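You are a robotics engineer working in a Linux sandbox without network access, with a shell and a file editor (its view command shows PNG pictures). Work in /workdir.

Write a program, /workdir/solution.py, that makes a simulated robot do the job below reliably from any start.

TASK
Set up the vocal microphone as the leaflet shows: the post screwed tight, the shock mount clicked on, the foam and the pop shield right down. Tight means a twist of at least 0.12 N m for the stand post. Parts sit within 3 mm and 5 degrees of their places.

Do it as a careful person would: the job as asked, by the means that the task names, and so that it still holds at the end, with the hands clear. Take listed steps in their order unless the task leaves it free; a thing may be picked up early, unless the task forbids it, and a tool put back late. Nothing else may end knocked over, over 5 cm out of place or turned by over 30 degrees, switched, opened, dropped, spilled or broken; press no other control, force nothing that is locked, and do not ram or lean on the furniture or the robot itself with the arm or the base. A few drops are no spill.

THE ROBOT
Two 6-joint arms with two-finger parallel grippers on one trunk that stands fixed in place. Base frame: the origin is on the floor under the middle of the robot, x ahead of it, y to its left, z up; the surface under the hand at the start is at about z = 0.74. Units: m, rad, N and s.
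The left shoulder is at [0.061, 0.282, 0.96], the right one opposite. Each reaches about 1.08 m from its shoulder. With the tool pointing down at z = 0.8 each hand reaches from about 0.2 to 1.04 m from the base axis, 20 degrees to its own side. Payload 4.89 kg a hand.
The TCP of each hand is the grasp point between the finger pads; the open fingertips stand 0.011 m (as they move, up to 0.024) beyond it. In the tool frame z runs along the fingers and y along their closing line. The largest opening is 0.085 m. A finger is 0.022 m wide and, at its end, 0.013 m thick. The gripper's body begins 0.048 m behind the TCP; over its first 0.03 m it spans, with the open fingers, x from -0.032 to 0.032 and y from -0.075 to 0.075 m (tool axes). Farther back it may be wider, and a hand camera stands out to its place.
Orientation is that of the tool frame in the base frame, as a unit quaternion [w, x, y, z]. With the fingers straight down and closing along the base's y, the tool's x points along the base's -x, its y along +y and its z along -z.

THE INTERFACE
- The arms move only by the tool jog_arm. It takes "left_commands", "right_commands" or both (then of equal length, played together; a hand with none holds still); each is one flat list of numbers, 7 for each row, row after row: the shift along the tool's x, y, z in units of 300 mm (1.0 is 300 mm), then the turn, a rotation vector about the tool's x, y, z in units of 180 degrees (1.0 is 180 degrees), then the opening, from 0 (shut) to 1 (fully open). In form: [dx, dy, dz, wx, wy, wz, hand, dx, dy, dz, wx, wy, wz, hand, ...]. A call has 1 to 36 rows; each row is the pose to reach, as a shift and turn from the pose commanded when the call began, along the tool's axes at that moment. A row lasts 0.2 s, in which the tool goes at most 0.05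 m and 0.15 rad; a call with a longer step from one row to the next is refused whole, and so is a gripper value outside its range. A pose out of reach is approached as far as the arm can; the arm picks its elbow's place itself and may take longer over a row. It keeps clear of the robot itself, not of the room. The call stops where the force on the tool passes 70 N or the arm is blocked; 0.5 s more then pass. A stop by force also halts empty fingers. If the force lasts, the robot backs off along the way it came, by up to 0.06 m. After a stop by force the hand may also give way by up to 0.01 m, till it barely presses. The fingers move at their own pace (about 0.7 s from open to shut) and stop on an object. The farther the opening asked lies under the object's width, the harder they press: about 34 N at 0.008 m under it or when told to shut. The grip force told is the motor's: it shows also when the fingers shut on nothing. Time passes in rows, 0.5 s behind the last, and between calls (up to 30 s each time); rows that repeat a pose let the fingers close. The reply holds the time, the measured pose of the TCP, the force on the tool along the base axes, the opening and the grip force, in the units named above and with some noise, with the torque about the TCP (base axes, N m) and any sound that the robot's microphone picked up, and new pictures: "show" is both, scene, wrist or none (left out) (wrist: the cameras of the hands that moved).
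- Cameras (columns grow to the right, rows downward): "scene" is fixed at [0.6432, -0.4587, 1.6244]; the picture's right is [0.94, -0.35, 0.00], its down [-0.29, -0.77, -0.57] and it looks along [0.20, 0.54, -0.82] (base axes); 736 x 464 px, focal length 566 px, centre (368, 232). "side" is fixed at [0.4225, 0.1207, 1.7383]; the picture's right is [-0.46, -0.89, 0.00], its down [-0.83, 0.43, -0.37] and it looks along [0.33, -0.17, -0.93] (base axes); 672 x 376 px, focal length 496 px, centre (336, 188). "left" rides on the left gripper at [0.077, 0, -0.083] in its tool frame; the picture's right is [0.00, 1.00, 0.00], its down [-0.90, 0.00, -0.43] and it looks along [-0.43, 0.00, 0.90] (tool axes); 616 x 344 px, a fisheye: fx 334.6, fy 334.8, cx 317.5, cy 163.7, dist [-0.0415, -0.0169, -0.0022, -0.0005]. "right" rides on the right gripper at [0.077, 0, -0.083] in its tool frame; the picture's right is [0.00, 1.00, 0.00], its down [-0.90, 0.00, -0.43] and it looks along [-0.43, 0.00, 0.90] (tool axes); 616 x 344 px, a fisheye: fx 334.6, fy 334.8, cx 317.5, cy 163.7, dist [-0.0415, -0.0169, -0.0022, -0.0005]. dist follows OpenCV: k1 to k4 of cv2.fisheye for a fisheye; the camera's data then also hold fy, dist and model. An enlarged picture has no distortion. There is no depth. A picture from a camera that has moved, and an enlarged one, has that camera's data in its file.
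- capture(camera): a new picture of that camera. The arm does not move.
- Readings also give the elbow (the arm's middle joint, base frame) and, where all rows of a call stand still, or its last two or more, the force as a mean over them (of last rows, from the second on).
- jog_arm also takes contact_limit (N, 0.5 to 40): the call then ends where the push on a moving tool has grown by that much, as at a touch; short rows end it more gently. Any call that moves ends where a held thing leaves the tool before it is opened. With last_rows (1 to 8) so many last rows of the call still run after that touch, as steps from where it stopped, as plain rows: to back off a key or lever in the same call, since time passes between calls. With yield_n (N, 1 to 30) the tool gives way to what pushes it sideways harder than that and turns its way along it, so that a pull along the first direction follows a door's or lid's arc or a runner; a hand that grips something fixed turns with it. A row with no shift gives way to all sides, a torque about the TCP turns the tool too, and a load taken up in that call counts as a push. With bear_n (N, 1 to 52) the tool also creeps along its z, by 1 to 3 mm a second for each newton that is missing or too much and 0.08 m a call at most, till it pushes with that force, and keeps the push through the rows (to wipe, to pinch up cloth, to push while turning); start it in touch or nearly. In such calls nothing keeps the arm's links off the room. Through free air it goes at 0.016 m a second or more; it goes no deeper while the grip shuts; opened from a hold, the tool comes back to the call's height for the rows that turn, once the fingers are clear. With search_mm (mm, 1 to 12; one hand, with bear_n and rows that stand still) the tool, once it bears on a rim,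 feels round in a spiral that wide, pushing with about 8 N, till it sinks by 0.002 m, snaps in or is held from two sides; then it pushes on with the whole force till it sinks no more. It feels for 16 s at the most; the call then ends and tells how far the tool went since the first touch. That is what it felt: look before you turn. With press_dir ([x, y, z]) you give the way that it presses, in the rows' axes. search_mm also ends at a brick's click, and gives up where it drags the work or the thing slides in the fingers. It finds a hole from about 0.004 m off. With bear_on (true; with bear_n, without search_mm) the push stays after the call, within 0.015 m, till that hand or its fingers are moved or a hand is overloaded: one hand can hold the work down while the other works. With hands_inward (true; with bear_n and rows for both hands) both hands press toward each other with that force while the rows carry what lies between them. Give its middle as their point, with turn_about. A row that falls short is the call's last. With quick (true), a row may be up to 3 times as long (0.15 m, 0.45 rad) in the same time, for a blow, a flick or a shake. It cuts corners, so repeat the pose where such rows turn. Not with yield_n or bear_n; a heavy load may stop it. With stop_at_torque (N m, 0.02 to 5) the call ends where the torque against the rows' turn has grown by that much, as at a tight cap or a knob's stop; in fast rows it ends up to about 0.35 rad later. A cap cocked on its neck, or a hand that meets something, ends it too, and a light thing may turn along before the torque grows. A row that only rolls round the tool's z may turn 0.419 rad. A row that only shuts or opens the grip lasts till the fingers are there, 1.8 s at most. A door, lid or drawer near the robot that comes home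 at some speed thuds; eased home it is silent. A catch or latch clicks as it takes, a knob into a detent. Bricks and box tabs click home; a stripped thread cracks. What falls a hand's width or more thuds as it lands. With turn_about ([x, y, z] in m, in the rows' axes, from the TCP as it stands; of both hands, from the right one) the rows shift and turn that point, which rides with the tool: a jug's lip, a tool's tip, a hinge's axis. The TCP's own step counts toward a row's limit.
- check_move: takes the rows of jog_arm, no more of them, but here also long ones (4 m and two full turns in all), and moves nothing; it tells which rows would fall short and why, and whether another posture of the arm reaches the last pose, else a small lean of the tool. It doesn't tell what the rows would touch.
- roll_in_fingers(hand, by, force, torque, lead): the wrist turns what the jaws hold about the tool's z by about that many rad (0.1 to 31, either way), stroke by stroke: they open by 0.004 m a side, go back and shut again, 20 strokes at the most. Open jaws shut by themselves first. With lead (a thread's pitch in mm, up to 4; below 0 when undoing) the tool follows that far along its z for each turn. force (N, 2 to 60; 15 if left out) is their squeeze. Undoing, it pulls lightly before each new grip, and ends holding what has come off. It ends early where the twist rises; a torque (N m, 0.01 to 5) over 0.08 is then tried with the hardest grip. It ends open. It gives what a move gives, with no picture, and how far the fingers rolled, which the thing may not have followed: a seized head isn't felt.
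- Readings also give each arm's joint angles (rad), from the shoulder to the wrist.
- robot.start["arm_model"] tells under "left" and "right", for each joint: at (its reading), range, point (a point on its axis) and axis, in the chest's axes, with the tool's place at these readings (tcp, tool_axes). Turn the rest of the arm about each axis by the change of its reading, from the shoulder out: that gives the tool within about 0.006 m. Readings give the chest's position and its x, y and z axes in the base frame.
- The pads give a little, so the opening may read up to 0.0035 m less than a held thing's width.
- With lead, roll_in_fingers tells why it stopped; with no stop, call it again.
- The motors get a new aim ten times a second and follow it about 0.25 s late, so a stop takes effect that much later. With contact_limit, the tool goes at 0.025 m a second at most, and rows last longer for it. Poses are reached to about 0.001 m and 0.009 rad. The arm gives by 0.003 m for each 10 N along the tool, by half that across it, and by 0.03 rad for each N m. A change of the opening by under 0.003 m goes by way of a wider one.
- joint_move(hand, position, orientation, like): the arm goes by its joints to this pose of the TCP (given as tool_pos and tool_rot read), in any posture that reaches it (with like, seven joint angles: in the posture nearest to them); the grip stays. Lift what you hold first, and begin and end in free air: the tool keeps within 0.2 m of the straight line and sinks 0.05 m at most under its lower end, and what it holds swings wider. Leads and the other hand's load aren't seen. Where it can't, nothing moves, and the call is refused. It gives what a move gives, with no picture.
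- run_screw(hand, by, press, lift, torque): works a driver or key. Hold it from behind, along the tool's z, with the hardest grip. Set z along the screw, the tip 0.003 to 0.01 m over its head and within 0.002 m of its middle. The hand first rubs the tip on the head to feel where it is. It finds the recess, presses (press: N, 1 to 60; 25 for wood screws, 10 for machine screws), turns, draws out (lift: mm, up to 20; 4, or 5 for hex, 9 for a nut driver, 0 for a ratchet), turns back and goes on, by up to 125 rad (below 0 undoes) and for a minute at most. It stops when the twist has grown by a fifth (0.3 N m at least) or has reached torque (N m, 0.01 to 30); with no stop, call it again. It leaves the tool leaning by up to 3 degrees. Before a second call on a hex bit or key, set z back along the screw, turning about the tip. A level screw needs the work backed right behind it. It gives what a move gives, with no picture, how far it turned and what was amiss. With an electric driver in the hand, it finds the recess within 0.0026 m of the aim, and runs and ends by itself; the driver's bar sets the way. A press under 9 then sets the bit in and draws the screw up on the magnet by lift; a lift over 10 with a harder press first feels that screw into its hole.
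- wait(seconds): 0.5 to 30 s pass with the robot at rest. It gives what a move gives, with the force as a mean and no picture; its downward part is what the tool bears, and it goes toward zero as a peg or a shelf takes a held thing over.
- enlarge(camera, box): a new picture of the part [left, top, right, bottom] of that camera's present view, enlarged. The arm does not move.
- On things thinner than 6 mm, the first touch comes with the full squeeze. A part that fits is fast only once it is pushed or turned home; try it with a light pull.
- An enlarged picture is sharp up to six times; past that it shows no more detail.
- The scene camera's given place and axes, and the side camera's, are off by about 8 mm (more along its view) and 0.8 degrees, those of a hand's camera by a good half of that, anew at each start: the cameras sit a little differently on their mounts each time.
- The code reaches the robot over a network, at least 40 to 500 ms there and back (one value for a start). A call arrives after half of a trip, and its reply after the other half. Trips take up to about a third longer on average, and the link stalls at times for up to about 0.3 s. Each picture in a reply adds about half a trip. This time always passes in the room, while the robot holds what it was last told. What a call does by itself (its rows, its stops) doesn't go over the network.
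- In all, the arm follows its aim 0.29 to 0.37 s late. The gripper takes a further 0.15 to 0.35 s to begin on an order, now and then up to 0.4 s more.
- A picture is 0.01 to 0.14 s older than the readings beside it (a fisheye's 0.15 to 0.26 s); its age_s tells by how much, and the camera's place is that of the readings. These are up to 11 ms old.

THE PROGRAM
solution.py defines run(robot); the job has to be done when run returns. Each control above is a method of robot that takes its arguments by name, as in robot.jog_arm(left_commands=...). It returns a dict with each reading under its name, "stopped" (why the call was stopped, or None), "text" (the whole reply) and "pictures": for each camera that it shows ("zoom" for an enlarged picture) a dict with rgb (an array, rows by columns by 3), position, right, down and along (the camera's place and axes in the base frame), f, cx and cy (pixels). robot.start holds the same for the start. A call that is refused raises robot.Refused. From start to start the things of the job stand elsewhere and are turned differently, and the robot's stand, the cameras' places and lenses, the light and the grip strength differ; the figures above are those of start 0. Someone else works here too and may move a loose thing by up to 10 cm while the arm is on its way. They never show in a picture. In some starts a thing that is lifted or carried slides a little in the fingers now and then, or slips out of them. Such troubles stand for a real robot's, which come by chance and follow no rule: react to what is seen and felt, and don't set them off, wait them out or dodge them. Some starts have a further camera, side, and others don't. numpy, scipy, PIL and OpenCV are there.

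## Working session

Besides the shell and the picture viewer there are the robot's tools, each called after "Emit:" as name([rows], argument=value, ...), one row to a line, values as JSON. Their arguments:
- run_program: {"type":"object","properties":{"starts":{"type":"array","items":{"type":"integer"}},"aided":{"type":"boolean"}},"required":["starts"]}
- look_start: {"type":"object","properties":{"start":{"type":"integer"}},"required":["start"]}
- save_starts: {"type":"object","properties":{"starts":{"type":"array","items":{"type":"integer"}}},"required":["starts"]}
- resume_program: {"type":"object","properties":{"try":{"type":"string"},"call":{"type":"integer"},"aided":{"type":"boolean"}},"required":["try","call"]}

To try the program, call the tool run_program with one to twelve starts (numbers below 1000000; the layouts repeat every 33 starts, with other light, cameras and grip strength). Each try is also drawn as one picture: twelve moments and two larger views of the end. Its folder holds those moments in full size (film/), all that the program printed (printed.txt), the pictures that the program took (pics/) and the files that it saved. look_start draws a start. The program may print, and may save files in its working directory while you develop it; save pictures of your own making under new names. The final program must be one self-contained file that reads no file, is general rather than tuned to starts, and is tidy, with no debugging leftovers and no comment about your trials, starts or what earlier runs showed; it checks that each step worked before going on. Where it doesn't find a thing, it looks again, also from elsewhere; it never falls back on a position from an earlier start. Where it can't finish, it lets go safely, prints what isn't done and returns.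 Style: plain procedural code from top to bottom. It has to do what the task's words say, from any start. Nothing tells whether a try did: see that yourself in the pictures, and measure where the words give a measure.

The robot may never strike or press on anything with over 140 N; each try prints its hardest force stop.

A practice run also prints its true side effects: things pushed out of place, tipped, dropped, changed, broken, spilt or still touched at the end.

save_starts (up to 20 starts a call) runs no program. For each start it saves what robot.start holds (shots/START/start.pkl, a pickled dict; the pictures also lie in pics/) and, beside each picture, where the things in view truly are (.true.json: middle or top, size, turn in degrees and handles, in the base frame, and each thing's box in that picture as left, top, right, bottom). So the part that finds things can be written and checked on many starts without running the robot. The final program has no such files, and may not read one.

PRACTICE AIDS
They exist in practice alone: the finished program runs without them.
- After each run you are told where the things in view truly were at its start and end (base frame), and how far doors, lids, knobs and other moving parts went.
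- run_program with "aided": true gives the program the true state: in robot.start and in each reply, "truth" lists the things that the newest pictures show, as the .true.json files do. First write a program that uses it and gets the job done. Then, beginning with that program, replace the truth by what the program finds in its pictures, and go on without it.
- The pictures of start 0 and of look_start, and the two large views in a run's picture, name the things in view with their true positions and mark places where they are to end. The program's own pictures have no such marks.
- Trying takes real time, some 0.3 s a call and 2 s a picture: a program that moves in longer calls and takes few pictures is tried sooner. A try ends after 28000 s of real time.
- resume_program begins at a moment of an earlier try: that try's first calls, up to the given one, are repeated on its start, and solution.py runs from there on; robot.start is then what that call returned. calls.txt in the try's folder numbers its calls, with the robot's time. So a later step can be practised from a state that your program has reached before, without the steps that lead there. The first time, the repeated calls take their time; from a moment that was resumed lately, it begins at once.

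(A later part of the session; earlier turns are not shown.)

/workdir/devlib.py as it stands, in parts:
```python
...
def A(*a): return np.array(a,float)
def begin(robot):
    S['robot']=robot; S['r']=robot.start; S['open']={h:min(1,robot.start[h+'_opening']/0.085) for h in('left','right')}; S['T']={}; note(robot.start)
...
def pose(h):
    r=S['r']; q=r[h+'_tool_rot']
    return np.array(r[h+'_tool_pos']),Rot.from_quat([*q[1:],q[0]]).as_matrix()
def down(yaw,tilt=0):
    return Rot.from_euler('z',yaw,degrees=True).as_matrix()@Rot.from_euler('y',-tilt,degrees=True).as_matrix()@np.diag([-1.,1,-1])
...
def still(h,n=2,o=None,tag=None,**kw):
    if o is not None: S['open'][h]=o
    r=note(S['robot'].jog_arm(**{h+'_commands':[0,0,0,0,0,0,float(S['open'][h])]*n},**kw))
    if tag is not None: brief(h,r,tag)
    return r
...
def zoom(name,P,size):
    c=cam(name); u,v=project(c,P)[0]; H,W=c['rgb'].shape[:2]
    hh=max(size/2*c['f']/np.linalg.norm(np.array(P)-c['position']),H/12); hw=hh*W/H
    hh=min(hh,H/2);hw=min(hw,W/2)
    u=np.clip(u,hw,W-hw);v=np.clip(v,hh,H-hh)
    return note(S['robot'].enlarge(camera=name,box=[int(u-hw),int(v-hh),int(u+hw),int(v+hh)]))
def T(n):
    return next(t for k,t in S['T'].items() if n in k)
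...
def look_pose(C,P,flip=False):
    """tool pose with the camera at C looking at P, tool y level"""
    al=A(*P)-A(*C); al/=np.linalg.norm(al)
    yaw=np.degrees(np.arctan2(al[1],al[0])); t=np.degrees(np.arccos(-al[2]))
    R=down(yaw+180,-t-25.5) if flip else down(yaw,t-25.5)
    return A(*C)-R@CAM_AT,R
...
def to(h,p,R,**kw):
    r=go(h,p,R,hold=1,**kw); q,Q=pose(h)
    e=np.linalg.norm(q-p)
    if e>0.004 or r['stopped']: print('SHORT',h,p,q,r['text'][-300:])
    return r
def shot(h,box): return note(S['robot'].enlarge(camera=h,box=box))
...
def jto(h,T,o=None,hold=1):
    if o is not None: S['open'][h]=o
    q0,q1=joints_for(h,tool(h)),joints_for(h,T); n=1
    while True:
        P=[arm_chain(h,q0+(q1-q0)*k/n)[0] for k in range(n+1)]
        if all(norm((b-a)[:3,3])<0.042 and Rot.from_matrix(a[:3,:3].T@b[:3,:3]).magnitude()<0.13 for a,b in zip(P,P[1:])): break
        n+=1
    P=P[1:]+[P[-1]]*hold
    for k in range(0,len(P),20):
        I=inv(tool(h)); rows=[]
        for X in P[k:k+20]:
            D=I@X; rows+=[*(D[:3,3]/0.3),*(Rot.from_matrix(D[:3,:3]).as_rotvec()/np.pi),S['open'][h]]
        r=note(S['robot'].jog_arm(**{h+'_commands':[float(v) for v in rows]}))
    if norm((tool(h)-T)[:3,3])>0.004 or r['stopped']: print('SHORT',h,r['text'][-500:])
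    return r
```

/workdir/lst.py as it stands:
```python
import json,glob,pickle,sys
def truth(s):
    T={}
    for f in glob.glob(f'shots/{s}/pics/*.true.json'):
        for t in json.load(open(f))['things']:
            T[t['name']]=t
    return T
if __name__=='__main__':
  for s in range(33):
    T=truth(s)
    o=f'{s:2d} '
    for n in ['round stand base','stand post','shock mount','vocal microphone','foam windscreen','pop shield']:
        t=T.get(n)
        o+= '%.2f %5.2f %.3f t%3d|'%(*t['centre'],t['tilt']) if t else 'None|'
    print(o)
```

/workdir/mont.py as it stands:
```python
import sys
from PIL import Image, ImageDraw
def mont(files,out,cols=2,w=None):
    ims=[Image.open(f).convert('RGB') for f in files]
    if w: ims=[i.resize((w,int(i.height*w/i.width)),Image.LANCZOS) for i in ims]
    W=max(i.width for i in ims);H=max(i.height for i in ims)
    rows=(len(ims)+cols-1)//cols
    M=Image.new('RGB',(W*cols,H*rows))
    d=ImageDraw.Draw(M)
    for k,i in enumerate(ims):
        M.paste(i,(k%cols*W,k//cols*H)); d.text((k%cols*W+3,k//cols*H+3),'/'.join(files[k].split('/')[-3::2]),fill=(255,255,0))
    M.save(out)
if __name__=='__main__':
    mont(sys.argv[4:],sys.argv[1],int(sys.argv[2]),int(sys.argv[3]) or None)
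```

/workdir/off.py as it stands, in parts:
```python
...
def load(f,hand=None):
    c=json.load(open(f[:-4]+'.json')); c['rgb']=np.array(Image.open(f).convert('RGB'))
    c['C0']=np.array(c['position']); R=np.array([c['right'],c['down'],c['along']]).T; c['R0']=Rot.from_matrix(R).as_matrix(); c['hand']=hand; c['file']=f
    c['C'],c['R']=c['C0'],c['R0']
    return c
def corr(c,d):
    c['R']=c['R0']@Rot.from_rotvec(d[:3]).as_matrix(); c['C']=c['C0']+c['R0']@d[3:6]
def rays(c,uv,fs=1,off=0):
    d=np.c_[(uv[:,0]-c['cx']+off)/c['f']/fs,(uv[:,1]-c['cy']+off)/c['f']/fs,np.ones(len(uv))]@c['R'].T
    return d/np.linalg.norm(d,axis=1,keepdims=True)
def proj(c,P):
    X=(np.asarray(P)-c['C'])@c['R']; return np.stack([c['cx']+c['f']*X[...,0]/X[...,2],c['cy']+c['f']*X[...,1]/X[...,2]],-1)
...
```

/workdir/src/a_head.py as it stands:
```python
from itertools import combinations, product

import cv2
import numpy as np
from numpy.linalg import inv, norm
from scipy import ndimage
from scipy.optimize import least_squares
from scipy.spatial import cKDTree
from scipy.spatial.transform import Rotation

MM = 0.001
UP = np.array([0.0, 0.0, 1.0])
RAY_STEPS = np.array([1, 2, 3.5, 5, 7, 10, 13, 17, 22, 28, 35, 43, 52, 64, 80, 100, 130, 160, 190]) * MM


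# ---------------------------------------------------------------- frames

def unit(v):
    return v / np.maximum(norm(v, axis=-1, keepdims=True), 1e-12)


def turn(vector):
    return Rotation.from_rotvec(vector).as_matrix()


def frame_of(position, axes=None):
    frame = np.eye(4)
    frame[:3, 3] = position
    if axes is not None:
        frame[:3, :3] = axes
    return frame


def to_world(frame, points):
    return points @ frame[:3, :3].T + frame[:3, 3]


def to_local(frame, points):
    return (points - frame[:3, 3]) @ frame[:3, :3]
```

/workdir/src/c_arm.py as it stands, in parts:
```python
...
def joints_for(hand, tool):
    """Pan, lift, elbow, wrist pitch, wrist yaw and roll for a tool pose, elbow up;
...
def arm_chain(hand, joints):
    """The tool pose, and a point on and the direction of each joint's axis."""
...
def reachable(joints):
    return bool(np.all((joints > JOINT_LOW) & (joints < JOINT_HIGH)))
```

```bash
cd /workdir; cat runs/011_start1/printed.txt; cut -c1-200 runs/011_start1/log.txt | head -34; python mont.py v/a.png 8 230 runs/011_start1/pics/*zoom.png; cat runs/011_start1/pics/$(ls runs/011_start1/pics | grep zoom.json | head -1)
```

```text
('right', [0.469, 0.562, 1.095, 1.902, 1.617, -2.454], [0.469, 0.56, 0.0, 1.098, 1.904, 1.618, -2.454])
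('right', [0.429, 0.302, 1.531, 2.269, 1.567, -2.444], [0.429, 0.3, 0.0, 1.532, 2.269, 1.567, -2.445])
('right', [0.263, 0.279, 1.654, 2.358, 1.336, -2.25], [0.262, 0.278, 0.0, 1.655, 2.358, 1.335, -2.25])
('right', [0.358, 0.549, 1.031, 1.76, 1.488, -1.804], [0.358, 0.548, 0.0, 1.031, 1.761, 1.489, -1.805])
('right', [0.355, 0.827, 0.516, 1.373, 1.486, -1.544], [0.354, 0.826, 0.0, 0.517, 1.37, 1.485, -1.546])
('right', [0.35, 0.511, 1.208, 1.919, 1.451, -1.328], [0.349, 0.51, 0.0, 1.208, 1.918, 1.452, -1.328])
('right', [0.323, 0.97, 0.331, 1.24, 1.413, -1.277], [0.321, 0.967, 0.0, 0.337, 1.243, 1.412, -1.278])
('right', [0.269, 0.803, 0.628, 1.4, 1.342, -1.089], [0.269, 0.803, 0.0, 0.63, 1.4, 1.342, -1.089])
('right', [0.451, 0.509, 1.126, 1.809, 1.583, -0.423], [0.45, 0.508, 0.0, 1.126, 1.808, 1.585, -0.424])
('right', [0.445, 0.661, 0.894, 1.642, 1.549, 0.092], [0.445, 0.66, 0.0, 0.894, 1.641, 1.548, 0.093])
('right', [0.62, 0.599, 0.998, 1.735, 1.794, 0.103], [0.618, 0.599, 0.0, 0.998, 1.733, 1.792, 0.101])
('right', [0.418, 0.717, 0.796, 1.563, 1.495, 0.268], [0.417, 0.717, 0.0, 0.794, 1.559, 1.496, 0.267])
('right', [0.519, 0.677, 0.768, 1.529, 1.619, 0.605], [0.518, 0.677, 0.0, 0.768, 1.529, 1.618, 0.604])
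('right', [0.199, 0.857, 0.584, 1.354, 1.15, 1.436], [0.199, 0.857, 0.0, 0.583, 1.353, 1.15, 1.436])
('right', [0.172, 0.878, 0.477, 1.292, 1.125, 2.063], [0.171, 0.878, 0.0, 0.476, 1.29, 1.126, 2.063])
('right', [0.293, 0.861, 0.488, 1.361, 1.291, 2.108], [0.291, 0.86, 0.0, 0.489, 1.36, 1.29, 2.107])
('left', [-0.344, 0.172, 1.676, 2.284, 1.544, -2.76], [0.344, 0.171, 0.0, 1.677, 2.285, 1.597, 2.759])
('left', [-0.528, 0.295, 1.562, 2.22, 1.298, -2.708], [0.527, 0.295, 0.0, 1.562, 2.222, 1.841, 2.705])
('left', [-0.227, 0.23, 1.58, 2.163, 1.699, -2.577], [0.227, 0.23, 0.0, 1.58, 2.161, 1.442, 2.576])
('left', [-0.265, 0.712, 0.714, 1.432, 1.665, -2.073], [0.264, 0.712, 0.0, 0.712, 1.429, 1.477, 2.072])
('left', [-0.558, 0.341, 1.479, 2.102, 1.288, -1.849], [0.559, 0.34, 0.0, 1.478, 2.101, 1.854, 1.847])
('left', [-0.174, 0.459, 1.145, 1.713, 1.79, -1.796], [0.173, 0.457, 0.0, 1.143, 1.712, 1.353, 1.796])
('left', [-0.35, 0.586, 0.959, 1.62, 1.562, -1.766], [0.349, 0.585, 0.0, 0.96, 1.62, 1.581, 1.766])
('left', [-0.35, 0.312, 1.547, 2.16, 1.549, -1.705], [0.349, 0.311, 0.0, 1.548, 2.161, 1.592, 1.703])
('left', [0.007, 0.434, 1.316, 1.759, 2.016, -1.08], [-0.009, 0.433, 0.0, 1.318, 1.759, 1.126, 1.079])
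('left', [0.088, 0.211, 1.645, 1.956, 2.032, 0.376], [-0.089, 0.209, 0.0, 1.644, 1.953, 1.11, -0.377])
('left', [-0.405, 0.354, 1.45, 2.023, 1.41, 0.504], [0.403, 0.353, 0.0, 1.45, 2.021, 1.731, -0.506])
('left', [-0.486, 0.496, 1.2, 1.801, 1.295, 0.638], [0.485, 0.496, 0.0, 1.201, 1.801, 1.847, -0.639])
('left', [-0.035, 0.949, 0.321, 1.009, 1.871, 0.722], [0.035, 0.949, 0.0, 0.319, 1.007, 1.272, -0.723])
('left', [-0.034, 0.213, 1.565, 1.956, 1.847, 0.926], [0.033, 0.213, 0.0, 1.564, 1.953, 1.293, -0.927])
('left', [-0.49, 0.144, 1.829, 2.41, 1.278, 1.049], [0.489, 0.143, 0.0, 1.829, 2.41, 1.862, -1.049])
('left', [-0.02, 0.93, 0.411, 1.112, 1.88, 1.718], [0.019, 0.932, 0.0, 0.405, 1.107, 1.262, -1.719])
{"position": [0.7482, 0.0151, 1.1734], "right": [-0.2088, -0.9705, -0.1204], "down": [-0.9588, 0.1789, 0.2208], "along": [-0.1927, 0.1616, -0.9679], "f": 564.2, "cx": 331.5, "cy": 444.2, "age_s": 0.213}
```

View /workdir/v/a.png

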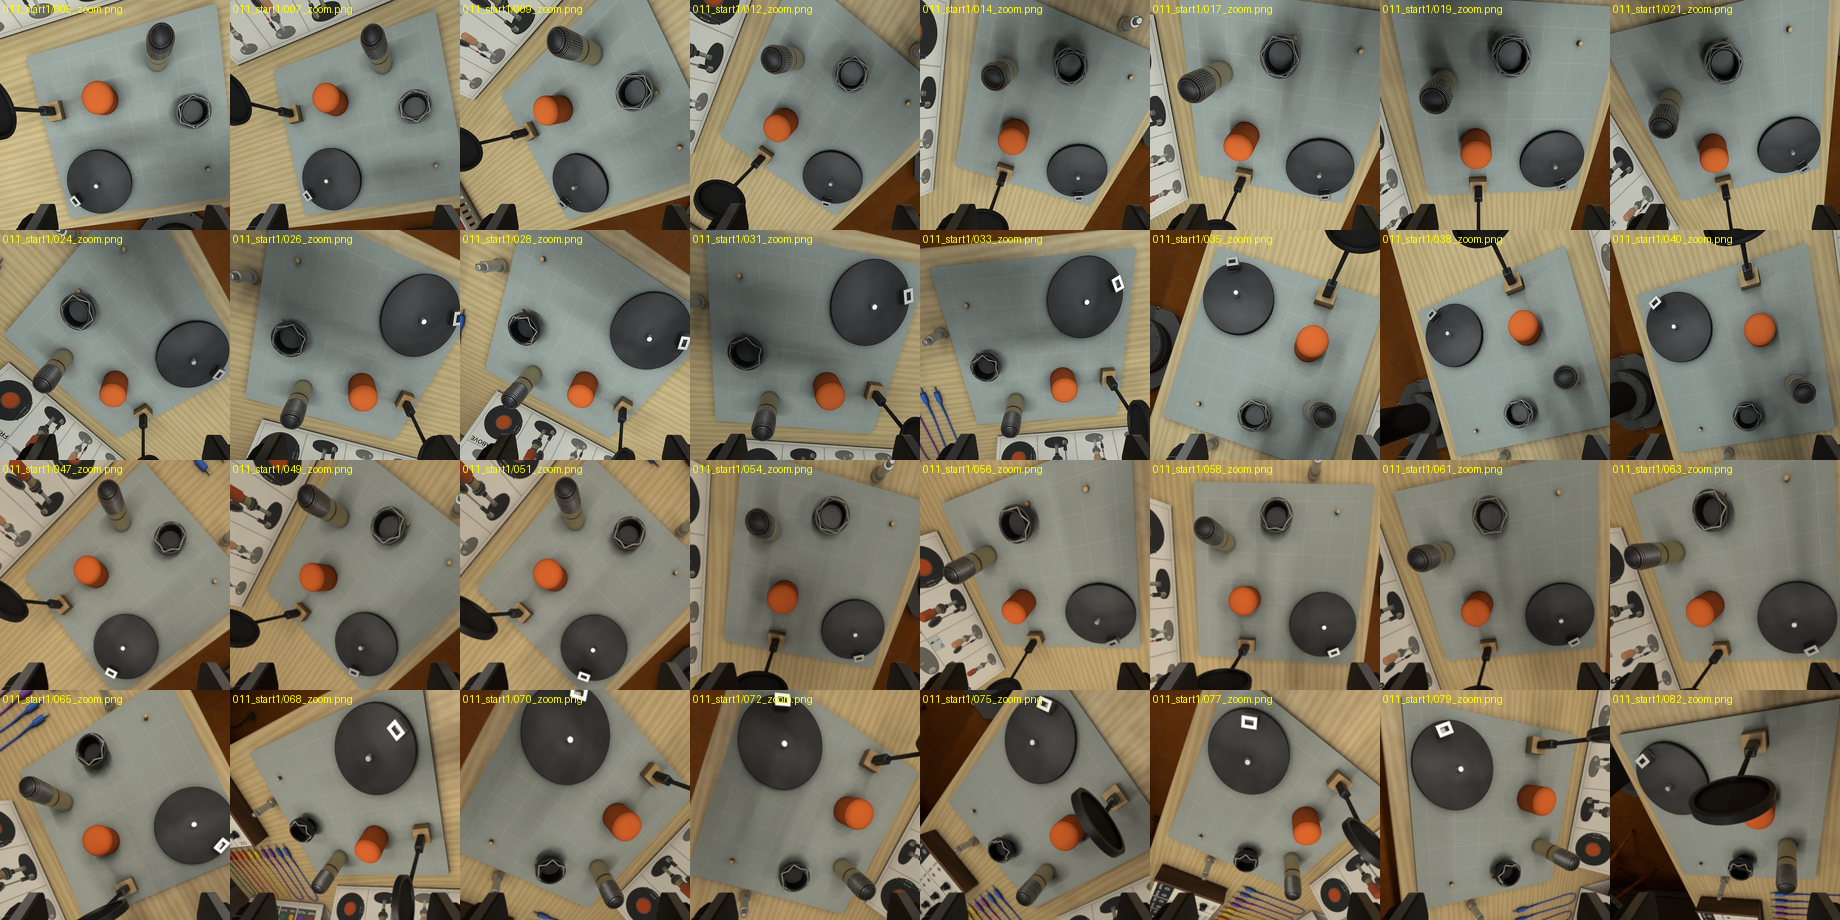

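```bash
cd /workdir; cat > grid.py <<'E'
exec(open('src/a_head.py').read()); exec(open('src/c_arm.py').read())
from off import *
import sys,pickle
def ridge(c):
    g=cv2.cvtColor(c['rgb'],cv2.COLOR_RGB2GRAY).astype(np.float32)
    g=np.log(g+10); c['r']=np.clip(cv2.GaussianBlur(g,(0,0),0.8)-cv2.medianBlur(g,5)*0-cv2.GaussianBlur(g,(0,0),2.5),-0.03,0.03)
def pts():
    P=[];N=[]
    for k in range(-3,4):
        for s in np.arange(-0.1625,0.17,0.025):
            P+=[(k*.05,s,0),(s,k*.05,0)];N+=[(1,0,0),(0,1,0)]
    return np.array(P),np.array(N,float)
def meas(c,B,reach):
    P,N=pts(); P=to_world(B,P); N=N@B[:3,:3].T; A=np.cross(N,UP)
    ts=np.arange(-reach,reach+1e-9,0.00025); ss=np.linspace(-0.01,0.01,21)
    X=P[:,None,None]+N[:,None,None]*ts[:,None,None]+A[:,None,None]*ss[:,None]
    uv=(proj(c,X)-0.5).astype(np.float32); sh=uv.shape[:-1]
    v=cv2.remap(c['r'],uv[...,0].reshape(len(P),-1),uv[...,1].reshape(len(P),-1),cv2.INTER_LINEAR).reshape(sh)
    m=v.mean(2); k=np.clip(m.argmax(1),1,len(ts)-2); i=np.arange(len(k)); a,b,d=m[i,k-1],m[i,k],m[i,k+1]
    t=ts[k]+0.00025*np.clip(0.5*(a-d)/np.minimum(a-2*b+d,-1e-9),-1,1)
    ok=((uv>3)&(uv<612)).all((1,2,3))&(b>0.004)&(v[i,k].std(1)<b*0.9)&(v.std(2).max(1)<0.014)&(m.min(1)>-0.014)&(b<0.028)
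    Pl,Nl=pts()
    return proj(c,(P+N*t[:,None])[ok]),Pl[ok],Nl[ok]
def resid(c,B,m):
    uv,P,N=m; d=rays(c,uv)@B[:3,:3]; C=to_local(B,c['C']); X=C-d*(C[2]/d[:,2])[:,None]
    return ((X-P)*N).sum(1)*1000
def solo(c,B):
    ridge(c); x=np.zeros(6)
    # coarse shift
    for reach in(0.016,0.008,0.004,0.003):
        m=meas(c,B,reach)
        def f(x):
            corr(c,x); return np.r_[resid(c,B,m),x*30]
        for fs in(3,1,.3): x=least_squares(f,x,loss='cauchy',f_scale=fs,x_scale=.01).x
        corr(c,x)
    e=resid(c,B,m); ok=abs(e)<0.5; c['m']=[a[ok] for a in m]; c['solo']=x
    return x,ok.sum(),len(e),e[ok].std()
if __name__=='__main__':
  for st in(1,17):
    fs=sorted(glob.glob(f'runs/011_start{st}/pics/*zoom.png')); L=[eval(l) for l in open(f'runs/011_start{st}/log.txt')]
    V=[load(f,l[0]) for f,l in zip(fs,L)]; B=frame_of((0.74,0.055,0.752))
    for c,l in zip(V,L):
        c['q']=np.array(l[1]); x,n,n0,sd=solo(c,B); 
        if st==1: print(c['hand'],(x*1000).round(1),n,n0,round(sd,3))
        del c['r'],c['rgb']
    pickle.dump(V,open(f'grid{st}.pkl','wb'))
E
python grid.py
```

```text
right [ 2.9  2.6 -8.3 -4.5  1.2 -3.8] 121 123 0.014
right [ 3.   1.  -7.5 -4.   1.  -4.2] 127 130 0.026
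right [ 2.6  1.4 -6.9 -3.   0.9 -4.1] 97 99 0.039
right [ 3.9  2.7 -6.7 -3.2  1.3 -3.6] 107 109 0.026
right [ 4.   1.6 -6.9 -2.9  0.3 -3.6] 104 106 0.022
right [ 3.2  1.3 -7.3 -2.5  0.1 -4.4] 74 75 0.035
right [ 4.8  1.9 -7.3 -3.1 -0.6 -3.4] 91 93 0.057
right [ 3.9  1.9 -7.  -2.8 -0.7 -3.9] 96 100 0.021
right [ 2.8  0.7 -7.5 -2.6 -1.3 -5. ] 89 91 0.027
right [ 4.2  0.7 -6.8 -3.7 -1.6 -4.8] 98 98 0.026
right [ 2.7  1.6 -8.1 -3.2 -1.6 -5.5] 97 100 0.023
right [ 4.3  1.8 -6.9 -4.4 -1.7 -4.7] 96 98 0.033
right [ 3.8  0.8 -7.2 -4.  -2.  -4.8] 116 116 0.039
right [ 3.2  1.  -7.6 -5.6 -0.8 -3.9] 126 126 0.015
right [ 2.9  0.9 -6.9 -5.6  0.1 -3.7] 124 125 0.017
right [ 2.1  2.1 -8.1 -6.1 -0.5 -3.9] 126 127 0.021
left [ 4.3 -8.2 -0.1  0.2  0.7  0.2] 123 124 0.054
left [ 3.9 -8.7  0.7  0.5  0.5 -0. ] 119 120 0.043
left [ 5.  -6.8  0.4 -0.2  0.6  0. ] 123 123 0.034
left [ 4.1 -6.3  1.3 -0.6  1.1  0.5] 132 132 0.052
left [ 5.7 -8.9  0.2  0.9  2.2  0.4] 120 121 0.079
left [ 5.  -7.9  1.3 -0.2  2.3  0.4] 127 127 0.066
left [ 4.4 -7.8  1.9 -0.2  1.8  0.2] 130 133 0.059
left [ 4.9 -7.8  0.6  0.6  2.   0.6] 120 121 0.047
left [ 5.7 -8.5  0.   0.8  3.1  0.1] 117 120 0.035
left [ 4.3 -8.1  0.3  2.9  2.7  0.3] 114 115 0.083
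left [ 5.7 -8.2  1.6  3.   2.2  0.4] 118 119 0.046
left [ 5.6 -8.4  0.5  3.5  1.6  0.6] 121 121 0.054
left [ 4.  -8.7 -0.8  3.8  2.5  0.4] 99 102 0.052
left [ 3.2 -6.5  1.1  3.2  2.1 -0.1] 109 112 0.064
left [ 5.4 -7.4  1.2  2.9  1.3  0.3] 116 118 0.058
left [ 3.5 -7.6  0.2  3.8  0.4 -1. ] 104 106 0.126
```

```bash
cd /workdir; cat > t.py <<'E'
from grid import *
for st in(1,17):
  V=pickle.load(open(f'grid{st}.pkl','rb'))
  for h in('right','left'):
    W=[c for c in V if c['hand']==h]
    for c in W:
        corr(c,c['solo']); c['Cs'],c['Rs']=c['C'],c['R']
    def model(c,x):
        _,p,a=arm_chain(h,c['q']); w=(a*x[12:18,None]).sum(0); v=(np.cross(a,c['C0']-p)*x[12:18,None]).sum(0)
        R=turn(w)@c['R0']; C=c['C0']+v
        C=C+R@x[3:6]; R=R@turn(x[:3]); G=turn(x[9:12]); o=np.array([.74,.055,.752])
        c['C'],c['R']=G@(C-o)+o+x[6:9],G@R
        return np.r_[(c['C']-c['Cs'])*1000,Rot.from_matrix(c['R']@c['Rs'].T).as_rotvec()*400]
    B=frame_of((0.74,0.055,0.752))
    for name,idx in(('he',range(6)),('he+t',range(9)),('he+t+yaw',list(range(9))+[11]),('he+w',range(12)),('he+j',list(range(6))+list(range(12,17))),('all',range(17))):
        idx=list(idx)
        def f(y):
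            x=np.zeros(18);x[idx]=y
            o=[]
            for c in W: model(c,x); o.append(resid(c,B,c['m']))
            return np.r_[np.concatenate(o),y*30]
        r=least_squares(f,np.zeros(len(idx)),x_scale=.01); x=np.zeros(18);x[idx]=r.x
        E=np.array([model(c,x) for c in W])
        print(st,h,name,'rms %.3f'%r.fun.std(),(r.x*1000).round(1),'pose rms',np.sqrt((E**2).mean(0)).round(2))
E
python t.py
```

```text
1 right he rms 0.896 [ 2.8  0.5 -5.  -3.7 -0.8 -3.6] pose rms [1.59 0.55 0.68 0.42 0.29 1.01]
1 right he+t rms 0.257 [ 3.   1.4 -7.4 -4.3 -0.3 -4.8 -1.7  0.1 -0.8] pose rms [0.27 0.38 0.22 0.32 0.25 0.21]
1 right he+t+yaw rms 0.255 [ 3.3  0.1 -4.1 -4.  -0.2 -4.8 -1.6  0.1 -0.8  3.6] pose rms [0.34 0.46 0.24 0.36 0.26 0.22]
1 right he+w rms 0.253 [ 3.4 -0.5 -1.7 -4.  -0.1 -4.8 -1.6  0.1 -0.8 -1.  -1.2  6. ] pose rms [0.37 0.41 0.29 0.3  0.31 0.23]
1 right he+j rms 0.278 [ 2.3  0.2 -6.  -3.9 -0.2 -6.   1.9  2.9 -1.7  2.3 -1.1] pose rms [1.28 0.84 0.31 0.72 1.1  0.22]
1 right all rms 0.245 [ 3.3  0.6 -5.  -4.2 -0.2 -4.8 -1.6 -0.8 -0.7 -0.6  0.2  1.2  1.3  0.7 -0.8 -0.3 -0.3] pose rms [0.28 0.29 0.2  0.22 0.22 0.22]
1 left he rms 0.747 [ 3.8 -4.8 -0.6  0.2  1.3  0.1] pose rms [1.95 1.1  0.56 0.71 0.89 0.95]
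1 left he+t rms 0.322 [ 3.  -8.2  0.5  1.9  0.9 -0.6  1.8  0.4 -0.4] pose rms [0.38 0.77 0.41 0.69 0.42 0.25]
1 left he+t+yaw rms 0.322 [ 3.1 -8.6  1.3  2.   0.9 -0.6  1.8  0.4 -0.4  0.9] pose rms [0.42 0.77 0.41 0.68 0.43 0.25]
1 left he+w rms 0.321 [ 3.  -8.7  2.1  2.   0.9 -0.6  1.8  0.4 -0.4 -0.1  0.8  1.6] pose rms [0.5  0.8  0.35 0.71 0.44 0.25]
1 left he+j rms 0.307 [ 4.  -9.4  2.3  2.3  1.   0.4  2.3 -0.5  0.8 -2.5 -1.4] pose rms [1.07 0.75 0.51 0.71 1.04 0.22]
1 left all rms 0.278 [ 3.4 -8.7  1.7  2.   0.7  0.3 -0.3 -0.9  2.5  0.9  0.8 -1.9  3.2  2.6  1.7 -4.5 -0.9] pose rms [0.4  0.66 0.3  0.58 0.42 0.23]
17 right he rms 0.767 [ 0.5  5.4 -4.4 -1.   0.9 -6.9] pose rms [1.12 0.77 0.8  0.26 0.44 0.17]
17 right he+t rms 0.416 [-0.7  5.1 -4.5 -0.5  1.  -8.5  1.1 -0.4 -0.9] pose rms [0.63 0.56 0.4  0.44 0.58 0.2 ]
17 right he+t+yaw rms 0.415 [-0.5  4.4 -2.7 -0.4  1.1 -8.5  1.  -0.5 -1.   1.9] pose rms [0.52 0.59 0.43 0.47 0.49 0.19]
17 right he+w rms 0.413 [-1.2  3.8 -1.2 -0.3  0.8 -8.6  1.  -0.6 -1.  -1.6 -0.1  3.4] pose rms [0.69 0.63 0.41 0.5  0.65 0.23]
17 right he+j rms 0.398 [-1.3  5.5 -5.1 -0.6  0.8 -8.6 -0.7  3.2 -3.   0.4 -0.3] pose rms [0.68 0.61 0.42 0.49 0.6  0.22]
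17 right all rms 0.387 [-1.9  4.2 -3.1 -0.3  0.4 -8.3  1.4 -3.1 -6.6 -3.4  6.5 -1.6  3.  -6.8 -1.8  2.5  0.4] pose rms [0.85 0.74 0.38 0.63 0.7  0.28]
17 left he rms 1.667 [  3.9  -2.9  -5.7   3.6  -1.3 -14.5] pose rms [2.36 1.83 2.25 1.22 2.   0.58]
17 left he+t rms 0.285 [  4.2   2.6  -4.6   0.4  -1.5 -12.7  -2.    1.4  -0.5] pose rms [0.62 0.48 0.27 0.44 0.65 0.26]
17 left he+t+yaw rms 0.285 [  4.2   2.6  -4.6   0.4  -1.5 -12.7  -2.    1.4  -0.5   0. ] pose rms [0.62 0.48 0.27 0.44 0.65 0.25]
17 left he+w rms 0.280 [  4.1   1.7  -3.    0.7  -1.6 -12.7  -2.1   1.3  -0.5   0.2   1.8   1.7] pose rms [0.44 0.38 0.28 0.35 0.49 0.24]
17 left he+j rms 0.290 [  4.8   1.   -4.4   1.2  -0.7 -14.    0.7   1.2   1.2   2.1   0.1] pose rms [1.39 0.77 0.48 0.68 1.24 0.28]
17 left all rms 0.250 [  4.2   1.9  -3.8   0.7  -1.7 -12.4  -1.    3.6  -1.1   2.2   3.1   3.5  -2.3  -3.1   3.2  -2.1  -1.3] pose rms [0.47 0.44 0.36 0.39 0.48 0.27]
```

```bash
cd /workdir; cat rect.py; python - <<'E'
from lst import *
for k,t in truth(1).items():
    if any(s in k for s in('shield','base','post','mount','vocal','foam','board','leaf','sheet','basket')): print({a:b for a,b in t.items() if a not in('box',)})
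E
python mont.py v/a.png 6 300 $(ls runs/007_start1/pics/*zoom.png | tail -n +11); ls runs/007_start1/pics/*zoom.png | tail -n +11 | wc -l
```

```text
from off import *
def rect(c,P,w,z0,z1,s,ex=None,ez=(0,0,1),gain=1.0,step=0.005):
    P=np.array(P,float); ez=np.array(ez,float)
    if ex is None:
        v=P-c['C']; ex=np.cross(v,ez); ex/=np.linalg.norm(ex)
    xs=np.arange(-w,w,1/s); zs=np.arange(z1,z0,-1/s)
    G=P+xs[None,:,None]*ex+zs[:,None,None]*ez
    uv=proj(c,G).astype(np.float32)-0.5
    im=cv2.remap(c['rgb'],uv[...,0],uv[...,1],cv2.INTER_CUBIC)
    im=(255*(im/255.)**gain).astype(np.uint8).copy(); ov=im.copy()
    for k in range(int(np.ceil(-w/step)),int(w/step)+1):
        x=int(round((k*step+w)*s)); cv2.line(ov,(x,0),(x,len(zs)),(0,255,255),1)
        if k%2==0: cv2.putText(im,str(round(k*step*1000)),(x+1,10),0,0.35,(255,255,0)); cv2.putText(ov,str(round(k*step*1000)),(x+1,10),0,0.35,(255,255,0))
    for k in range(int(np.ceil(z0/step)),int(z1/step)+1):
        y=int(round((z1-k*step)*s)); cv2.line(ov,(0,y),(len(xs),y),(0,255,255),1)
        if k%2==0: cv2.putText(im,str(round(k*step*1000)),(0,y-1),0,0.35,(255,255,0)); cv2.putText(ov,str(round(k*step*1000)),(0,y-1),0,0.35,(255,255,0))
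    return cv2.addWeighted(im,0.7,ov,0.3,0)
def hcat(L):
    H=max(i.shape[0] for i in L); return np.hstack([np.pad(i,((0,H-i.shape[0]),(0,4),(0,0))) for i in L])
def vcat(L):
    W=max(i.shape[1] for i in L); return np.vstack([np.pad(i,((0,4),(0,W-i.shape[1]),(0,0))) for i in L])
if __name__=='__main__':
    x=np.load('cal7.npy'); L=lambda n:(lambda c:(corr(c,x[:6]),c)[1])(load(f'runs/007_start1/pics/{n:03d}_zoom.png'))
    a=hcat([rect(L(35),(0.679,-0.145,0.74),0.015,-0.002,0.08,8000),rect(L(36),(0.745,-0.056,0.752),0.033,-0.005,0.06,10000,gain=0.6),rect(L(37),(0.848,-0.013,0.752),0.025,-0.005,0.13,5000),rect(L(38),(0.801,0.1,0.752),0.033,-0.005,0.075,8000)])
    b=hcat([rect(L(34),(0.64,0.147,0.752),0.08,-0.015,0.045,7000,gain=0.6),rect(L(39),(0.64,0.147,0.752),0.02,0,0.04,12000,gain=0.7)])
    Image.fromarray(vcat([a,b])).save('v/a.png')
    P=(0.6191,-0.0008,1.0311)
    a=hcat([rect(L(n),P,0.085,-0.03,0.15,3000,gain=0.5) for n in(45,48,50)]); b=hcat([rect(L(54),(0.6209,0.0018,1.0297),0.12,-0.03,0.2,3000,gain=0.5),rect(L(55),(0.6209,0.0018,1.0297),0.25,-0.03,0.4,1600,gain=0.7,step=0.025)])
    Image.fromarray(vcat([a,b])).save('v/b.png')
{'name': 'round stand base', 'centre': [0.64, 0.147, 0.769], 'size': [0.14, 0.14, 0.034], 'yaw': -65.0, 'tilt': 0, 'foot_top_z': [0.752, 0.786]}
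{'name': 'vocal microphone', 'centre': [0.848, -0.013, 0.814], 'size': [0.038, 0.038, 0.125], 'yaw': -92.0, 'tilt': 0, 'foot_top_z': [0.752, 0.877]}
{'name': 'foam windscreen', 'centre': [0.801, 0.1, 0.786], 'size': [0.056, 0.056, 0.068], 'yaw': 135.0, 'tilt': 0, 'foot_top_z': [0.752, 0.82]}
{'name': 'pop shield', 'centre': [0.8, 0.201, 0.864], 'size': [0.013, 0.08, 0.224], 'yaw': -90.0, 'tilt': 1, 'foot_top_z': [0.752, 0.976]}
{'name': 'stand post', 'centre': [0.679, -0.145, 0.778], 'size': [0.022, 0.022, 0.076], 'yaw': -165.0, 'tilt': 0, 'foot_top_z': [0.74, 0.815]}
{'name': 'shock mount', 'centre': [0.745, -0.056, 0.778], 'size': [0.059, 0.058, 0.052], 'yaw': -152.0, 'tilt': 0, 'foot_top_z': [0.752, 0.804]}
{'name': 'microphone work board', 'centre': [0.74, 0.055, 0.757], 'size': [0.36, 0.35, 0.034], 'yaw': -90.0, 'tilt': 0, 'foot_top_z': [0.74, 0.773]}
13
```

View /workdir/v/a.png

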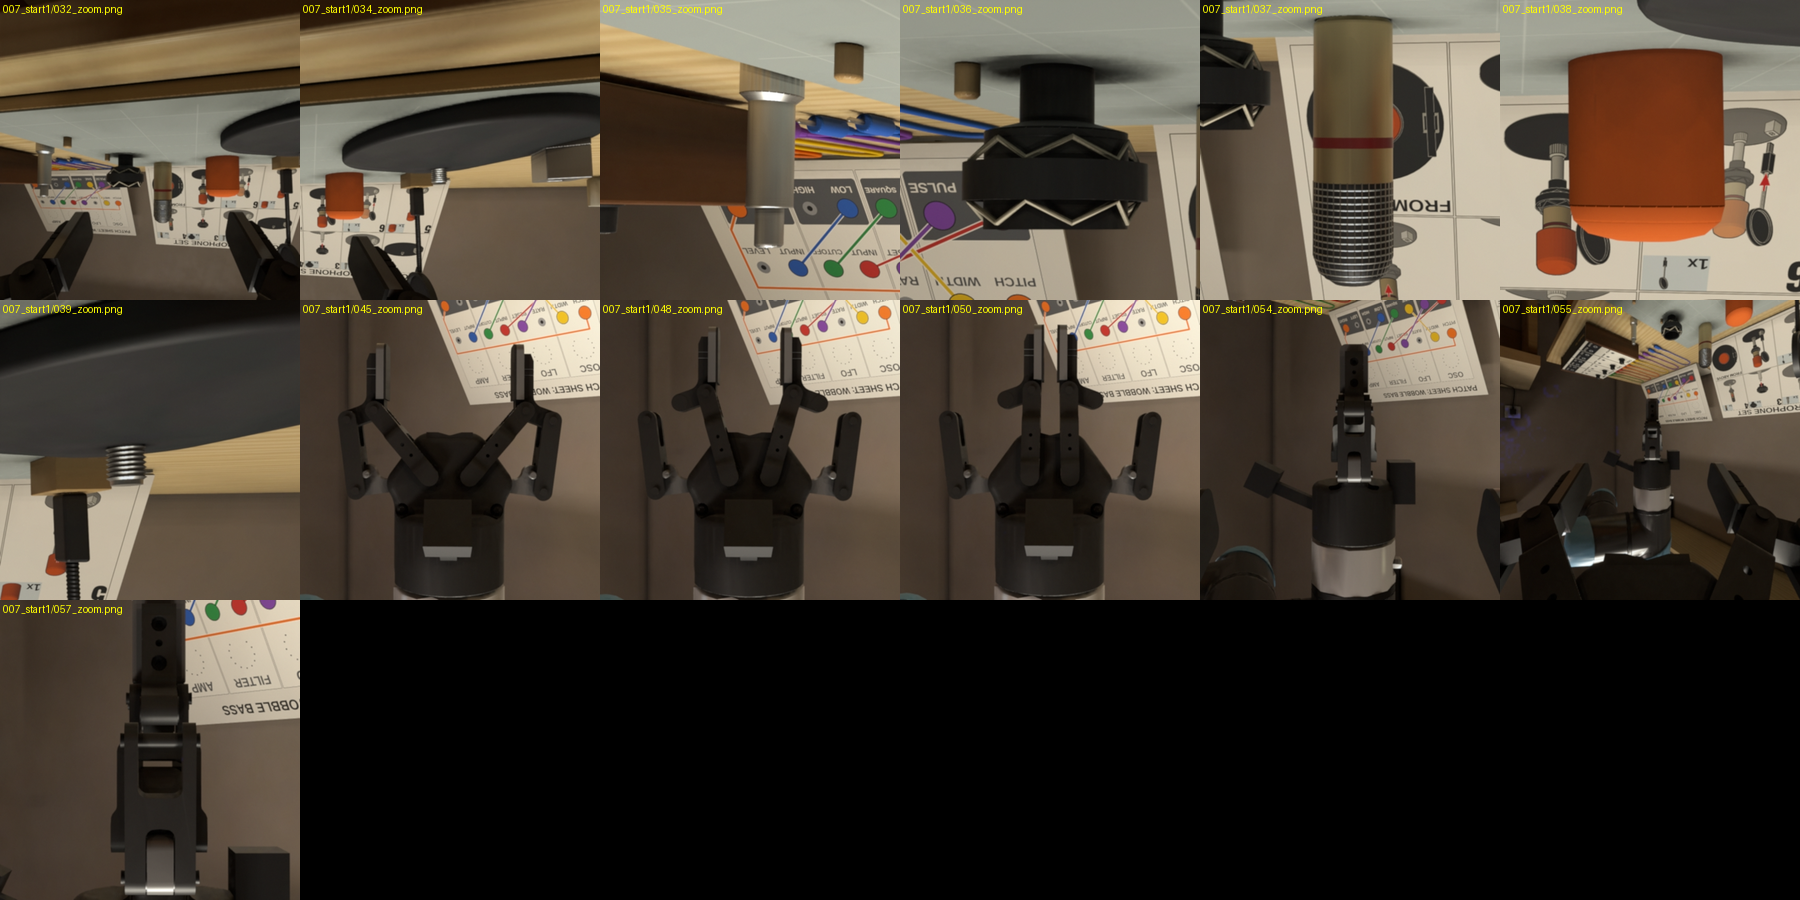

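```bash
cd /workdir; tail -5 runs/006_start1/calls.txt | cut -c1-200; cat > solution.py <<'E'
import sys; sys.path.insert(0,'/workdir')
from devlib import *
OFF=dict(right=A(-1.7,0.1,-0.8)*MM,left=A(1.8,0.4,-0.4)*MM)
def view(C,P,sizes):
    p,R=look_pose(C,P); X=frame_of(p,R); q=joints_for('left',X); print('view',q.round(2),reachable(q))
    jto('left',X)
    for Q,s in sizes: zoom('left',Q,s)
def run(robot):
    begin(robot); h='right'
    print(pose('left')[0],pose('right')[0],T('shield'),T('stand base'),T('foam'))
    sh=A(0.80,0.201,0.752)
    view((0.60,0.33,0.93),sh+[0,0,0.11],[(sh+[0,0,.11],.2),(sh+[0,0,.184],.07),(sh+[0,0,.04],.06)])
    view((0.78,0.45,0.93),sh+[0,0,0.11],[(sh+[0,0,.11],.2),(sh+[0,0,.184],.07),(sh+[0,0,.04],.06)])
    jto(h,frame_of(sh+[0,0,0.28]-OFF[h],down(0)),o=0.4)
    to(h,sh+[0,0,0.224-0.004]-OFF[h],down(0),step=0.015,tag='at')
    zoom('left',sh+[0,0,.2],.1)
    still(h,4,o=0,tag='grip')
    zoom('left',sh+[0,0,.2],.1)
    to(h,sh+[0,0,0.224+0.06]-OFF[h],down(0),step=0.01,tag='up')
    zoom('left',sh+[0,0,.1],.06); zoom('left',sh+[0,0,.17],.2); shot(h,[108,0,508,340])
    view((0.58,0.26,0.90),sh+[0,0,0.11],[(sh+[0,0,.1],.06),(sh+[0,0,.17],.2)])
E
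```

```text
75 231.8 s jog_arm
76 232.0 s enlarge
77 234.0 s jog_arm
78 235.3 s jog_arm
79 235.4 s enlarge
```

Emit:
resume_program(try="006_start1", call=79, aided=true)

```text
start 1: the program ran to its end; ended at 254 s after 21 calls; force stops 0; side effects: vm mic is still touched; vm foam is still touched; picture: runs/012_start1/film.png
truly, at the start (base frame, m): round stand base middle [0.64, 0.147, 0.769], turned -65.0 degrees; vocal microphone middle [0.848, -0.013, 0.814], turned -92.0 degrees; foam windscreen middle [0.801, 0.1, 0.786], turned 135.0 degrees; pop shield middle [0.8, 0.201, 0.864], turned -90.0 degrees; stand post middle [0.679, -0.145, 0.778], turned -165.0 degrees; shock mount middle [0.745, -0.056, 0.778], turned -152.0 degrees; synthesiser tuning knob middle [0.725, -0.287, 0.803], turned to -0.0 degrees (shut -135.0, open 135.0); microphone work board middle [0.74, 0.055, 0.757], turned -90.0 degrees; synthesiser speed knob middle [0.725, -0.359, 0.803], turned to -0.0 degrees (shut -135.0, open 135.0); desk synthesiser middle [0.673, -0.395, 0.769], turned -90.0 degrees; synthesiser brightness knob middle [0.725, -0.431, 0.803], turned to -0.0 degrees (shut -135.0, open 135.0)
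truly, at the end (base frame, m): round stand base middle [0.64, 0.147, 0.769], turned -65.0 degrees; vocal microphone middle [0.641, 0.146, 0.92], turned -92.0 degrees; foam windscreen middle [0.642, 0.142, 0.977], turned 165.0 degrees; pop shield middle [0.8, 0.203, 0.864], turned -90.0 degrees; stand post middle [0.64, 0.147, 0.811], turned -160.0 degrees; shock mount middle [0.64, 0.147, 0.859], turned -154.0 degrees; microphone work board middle [0.74, 0.055, 0.757], turned -90.0 degrees; microphone leaflet middle [1.06, 0.127, 0.873], turned -90.0 degrees; blue patch plug middle [0.826, -0.203, 0.746], turned -90.0 degrees
truly, parts that move: synthesiser tuning knob turns from -135 (shut) to 135 (open) degrees: -0 at the start, -0 to -0 on the way, -0 at the end; synthesiser speed knob turns from -135 (shut) to 135 (open) degrees: -0 at the start, -0 to -0 on the way, -0 at the end; synthesiser brightness knob turns from -135 (shut) to 135 (open) degrees: -0 at the start, -0 to -0 on the way, -0 at the end
[0.6362 0.2837 1.03  ] [0.6407 0.148  1.0707] {'name': 'pop shield', 'centre': [0.8, 0.203, 0.864], 'size': [0.013, 0.08, 0.224], 'yaw': -90.0, 'tilt': 2, 'foot_top_z': [0.752, 0.976]} {'name': 'round stand base', 'centre': [0.64, 0.147, 0.769], 'size': [0.14, 0.14, 0.034], 'yaw': -65.0, 'tilt': 0, 'foot_top_z': [0.752, 0.786]} {'name': 'foam windscreen', 'centre': [0.641, 0.148, 0.962], 'size': [0.056, 0.056, 0.068], 'yaw': 133.0, 'tilt': 0, 'foot_top_z': [0.927, 0.996]}
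view [0.17 0.4  2.13 3.23 2.1  0.54] True
view [0.32 0.66 1.37 1.76 2.4  1.94] True
SHORT right 3128, 0.4988, 1.2923]
right_tool_pos: [0.7244, 0.151, 1.0009]
right_tool_rot: [0.002, -0.001, 1.0, 0.001]
right_wrist_force: [0.6, 0.5, -0.1]
right_ft_torque: [0.0, -0.02, 0.01]
right_opening: 0.034
right_grip_force: 0.0
right_joint angles: [0.557, 1.155, 0.0, 0.129, 1.288, 1.571, 0.555]
right_elbow: [0.3863, -0.2077, 1.1305]
right joints allow a turn about the tool's z of: [2.443, -3.491]
chest position: [0.0, -0.0001, 0.96]
chest axes: [[1.0, 0.0, -0.0001], [0.0, 1.0, 0.0], [0.0001, 0.0, 1.0]]
at t 245.4 p [0.7267 0.1527 0.9988] z [ 0.006  0.002 -1.   ] F [-0.4, 0.2, 0.0] T [0.0, 0.03, 0.01] o 0.034 0.1 stop None []
SHORT right [0.8017 0.2009 0.9728] [0.7267 0.1527 0.9988] reach, approached as far as the arm can: row 1 (row 1: joint 3 at its end (1 is at the shoulder); short by 0.011 m and 0.0 rad)
right joints allow a turn about the tool's z of: [2.443, -3.491]
chest position: [0.0, -0.0001, 0.96]
chest axes: [[1.0, 0.0, -0.0001], [0.0, 1.0, 0.0], [0.0001, 0.0, 1.0]]
grip t 247.7 p [0.7266 0.1525 0.9988] z [ 0.006  0.002 -1.   ] F [0.3, -0.4, -0.4] T [0.0, -0.01, -0.02] o 0.0 21.3 stop None []
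up t 248.9 p [0.7266 0.1532 1.0001] z [ 0.006  0.004 -1.   ] F [-0.1, -0.4, -0.5] T [0.02, 0.0, 0.02] o 0.0 21.3 stop None []
SHORT right [0.8017 0.2009 1.0368] [0.7266 0.1532 1.0001] of reach, approached as far as the arm can: row 1 (row 1: joint 3 at its end (1 is at the shoulder); short by 0.009 m and 0.0 rad)
right joints allow a turn about the tool's z of: [2.443, -3.491]
chest position: [-0.0001, -0.0001, 0.96]
chest axes: [[1.0, 0.0, 0.0], [0.0, 1.0, 0.0], [0.0, 0.0, 1.0]]
view [-0.01  0.52  2.18  3.65  1.78  0.15] True
```

```bash
cd /workdir; sed -i "s/print('SHORT',h,r\['text'\]\[-500:\])/print('SHORT',h,(tool(h)-T)[:3,3],r['stopped'])/; s/print('SHORT',h,p,q,r\['text'\]\[-300:\])/print('SHORT',h,p,q,r['stopped'])/" devlib.py; cat > solution.py <<'E'
import sys; sys.path.insert(0,'/workdir')
from devlib import *
OFF=dict(right=A(-1.7,0.1,-0.8)*MM,left=A(1.8,0.4,-0.4)*MM)
def view(C,P,sizes):
    p,R=look_pose(C,P); X=frame_of(p,R); q=joints_for('right',X); print('view',q.round(2),reachable(q))
    jto('right',X)
    for Q,s in sizes: zoom('right',Q,s)
def run(robot):
    begin(robot); h='left'
    sh=A(0.80,0.202,0.752)
    jto('right',frame_of((0.6,-0.1,1.1),down(0)))
    view((0.72,-0.06,0.93),sh+[0,0,0.11],[(sh+[0,0,.11],.2),(sh+[0,0,.184],.07),(sh+[0,0,.04],.06)])
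    to(h,(0.66,0.28,1.08),down(0))
    jto(h,frame_of(sh+[0,0,0.28]-OFF[h],down(0)),o=0.4)
    to(h,sh+[0,0,0.224-0.004]-OFF[h],down(0),step=0.015,tag='at')
    zoom('right',sh+[0,0,.2],.1)
    still(h,4,o=0,tag='grip')
    zoom('right',sh+[0,0,.2],.1)
    to(h,sh+[0,0,0.224+0.04]-OFF[h],down(0),step=0.01,tag='up')
    zoom('right',sh+[0,0,.08],.06); zoom('right',sh+[0,0,.15],.2); shot(h,[108,0,508,340])
    to(h,sh+[0,0,0.224+0.04]-OFF[h],down(-72),tag='turned')
    zoom('right',sh+[0,0,.08],.06); zoom('right',sh+[0,0,.15],.2)
    to(h,sh+[0,0,0.224+0.04]-OFF[h],down(18),tag='turned')
    zoom('right',sh+[0,0,.08],.06); zoom('right',sh+[0,0,.15],.2); zoom('right',sh+[0,0,.22],.09)
    to(h,(0.75,0.3,1.04),down(25))
    so=A(0.64,0.147,0)+0.057*A(np.cos(np.radians(115)),np.sin(np.radians(115)),0)
    to(h,so+[-0.02,0.05,1.04]-OFF[h],down(25))
    to(h,so+[0,0,1.02]-OFF[h],down(25),tag='hover')
    view((0.45,0.05,0.90),so+[0,0,0.82],[(so+[0,0,.8],.05)])
E
```

```text
(no output)
```

Emit:
resume_program(try="006_start1", call=79, aided=true)

```text
start 1: the program ran to its end; ended at 267 s after 28 calls; force stops 0; side effects: vm shield is still touched; picture: runs/013_start1/film.png
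truly, at the start (base frame, m): round stand base middle [0.64, 0.147, 0.769], turned -65.0 degrees; vocal microphone middle [0.848, -0.013, 0.814], turned -92.0 degrees; foam windscreen middle [0.801, 0.1, 0.786], turned 135.0 degrees; pop shield middle [0.8, 0.201, 0.864], turned -90.0 degrees; stand post middle [0.679, -0.145, 0.778], turned -165.0 degrees; shock mount middle [0.745, -0.056, 0.778], turned -152.0 degrees; synthesiser tuning knob middle [0.725, -0.287, 0.803], turned to -0.0 degrees (shut -135.0, open 135.0); microphone work board middle [0.74, 0.055, 0.757], turned -90.0 degrees; synthesiser speed knob middle [0.725, -0.359, 0.803], turned to -0.0 degrees (shut -135.0, open 135.0); desk synthesiser middle [0.673, -0.395, 0.769], turned -90.0 degrees; synthesiser brightness knob middle [0.725, -0.431, 0.803], turned to -0.0 degrees (shut -135.0, open 135.0)
truly, at the end (base frame, m): round stand base middle [0.64, 0.147, 0.769], turned -65.0 degrees; vocal microphone middle [0.64, 0.147, 0.92], turned -103.0 degrees; foam windscreen middle [0.64, 0.146, 0.962], turned 122.0 degrees; pop shield middle [0.615, 0.198, 0.913], turned -64.0 degrees; stand post middle [0.64, 0.147, 0.811], turned -160.0 degrees; shock mount middle [0.64, 0.147, 0.859], turned -154.0 degrees; microphone work board middle [0.74, 0.055, 0.757], turned -90.0 degrees
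truly, parts that move: synthesiser tuning knob turns from -135 (shut) to 135 (open) degrees: -0 at the start, -0 to -0 on the way, -0 at the end; synthesiser speed knob turns from -135 (shut) to 135 (open) degrees: -0 at the start, -0 to -0 on the way, -0 at the end; synthesiser brightness knob turns from -135 (shut) to 135 (open) degrees: -0 at the start, -0 to -0 on the way, -0 at the end
view [ 0.23  0.75  1.46  2.76  0.84 -0.82] True
at t 246.9 p [0.7997 0.2017 0.9728] z [ 0.006  0.    -1.   ] F [-0.3, 0.6, -0.1] T [0.06, 0.03, 0.0] o 0.0338 0.0 stop None []
grip t 249.2 p [0.7997 0.2017 0.9729] z [ 0.006 -0.002 -1.   ] F [0.3, -0.5, -0.1] T [-0.07, 0.02, 0.0] o 0.0081 26.4 stop None []
up t 251.4 p [0.7976 0.2014 1.0162] z [ 0.006  0.    -1.   ] F [-0.6, 0.0, 0.1] T [0.02, -0.05, 0.01] o 0.0081 26.9 stop None []
turned t 255.0 p [0.7982 0.2006 1.0161] z [-0.0044  0.0007 -1.    ] F [-0.5, 0.2, -1.3] T [0.0, 0.01, -0.02] o 0.0081 27.0 stop None []
turned t 259.0 p [0.7982 0.2015 1.0172] z [ 0.0003 -0.002  -1.    ] F [-0.3, -0.3, -0.1] T [0.0, 0.0, -0.02] o 0.0081 27.2 stop None []
hover t 264.6 p [0.6155 0.1978 1.0212] z [-0.0015 -0.0024 -1.    ] F [-0.4, 0.3, -1.1] T [-0.04, 0.0, 0.0] o 0.0081 27.1 stop None []
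view [ 0.65  0.59  1.92  3.29  1.51 -0.06] True
```

```bash
cd /workdir; python - <<'E'
import glob
from PIL import Image
import numpy as np
fs=sorted(glob.glob('runs/013_start1/pics/*zoom.png')); print([f[-12:-9] for f in fs])
fs=fs[-14:]
M=Image.new('RGB',(7*270,2*270))
M=Image.new('RGB',(5*380,3*380))
for k,f in enumerate(fs):
    a=np.array(Image.open(f).convert('RGB').rotate(180).resize((380,380),Image.LANCZOS)); M.paste(Image.fromarray((255*(a/255)**0.55).astype(np.uint8)),(k%5*380,k//5*380))
M.save('v/a.png')
E
```

```text
['097', '101', '102', '103', '107', '110', '112', '113', '114', '116', '117', '119', '120', '121', '127']
```

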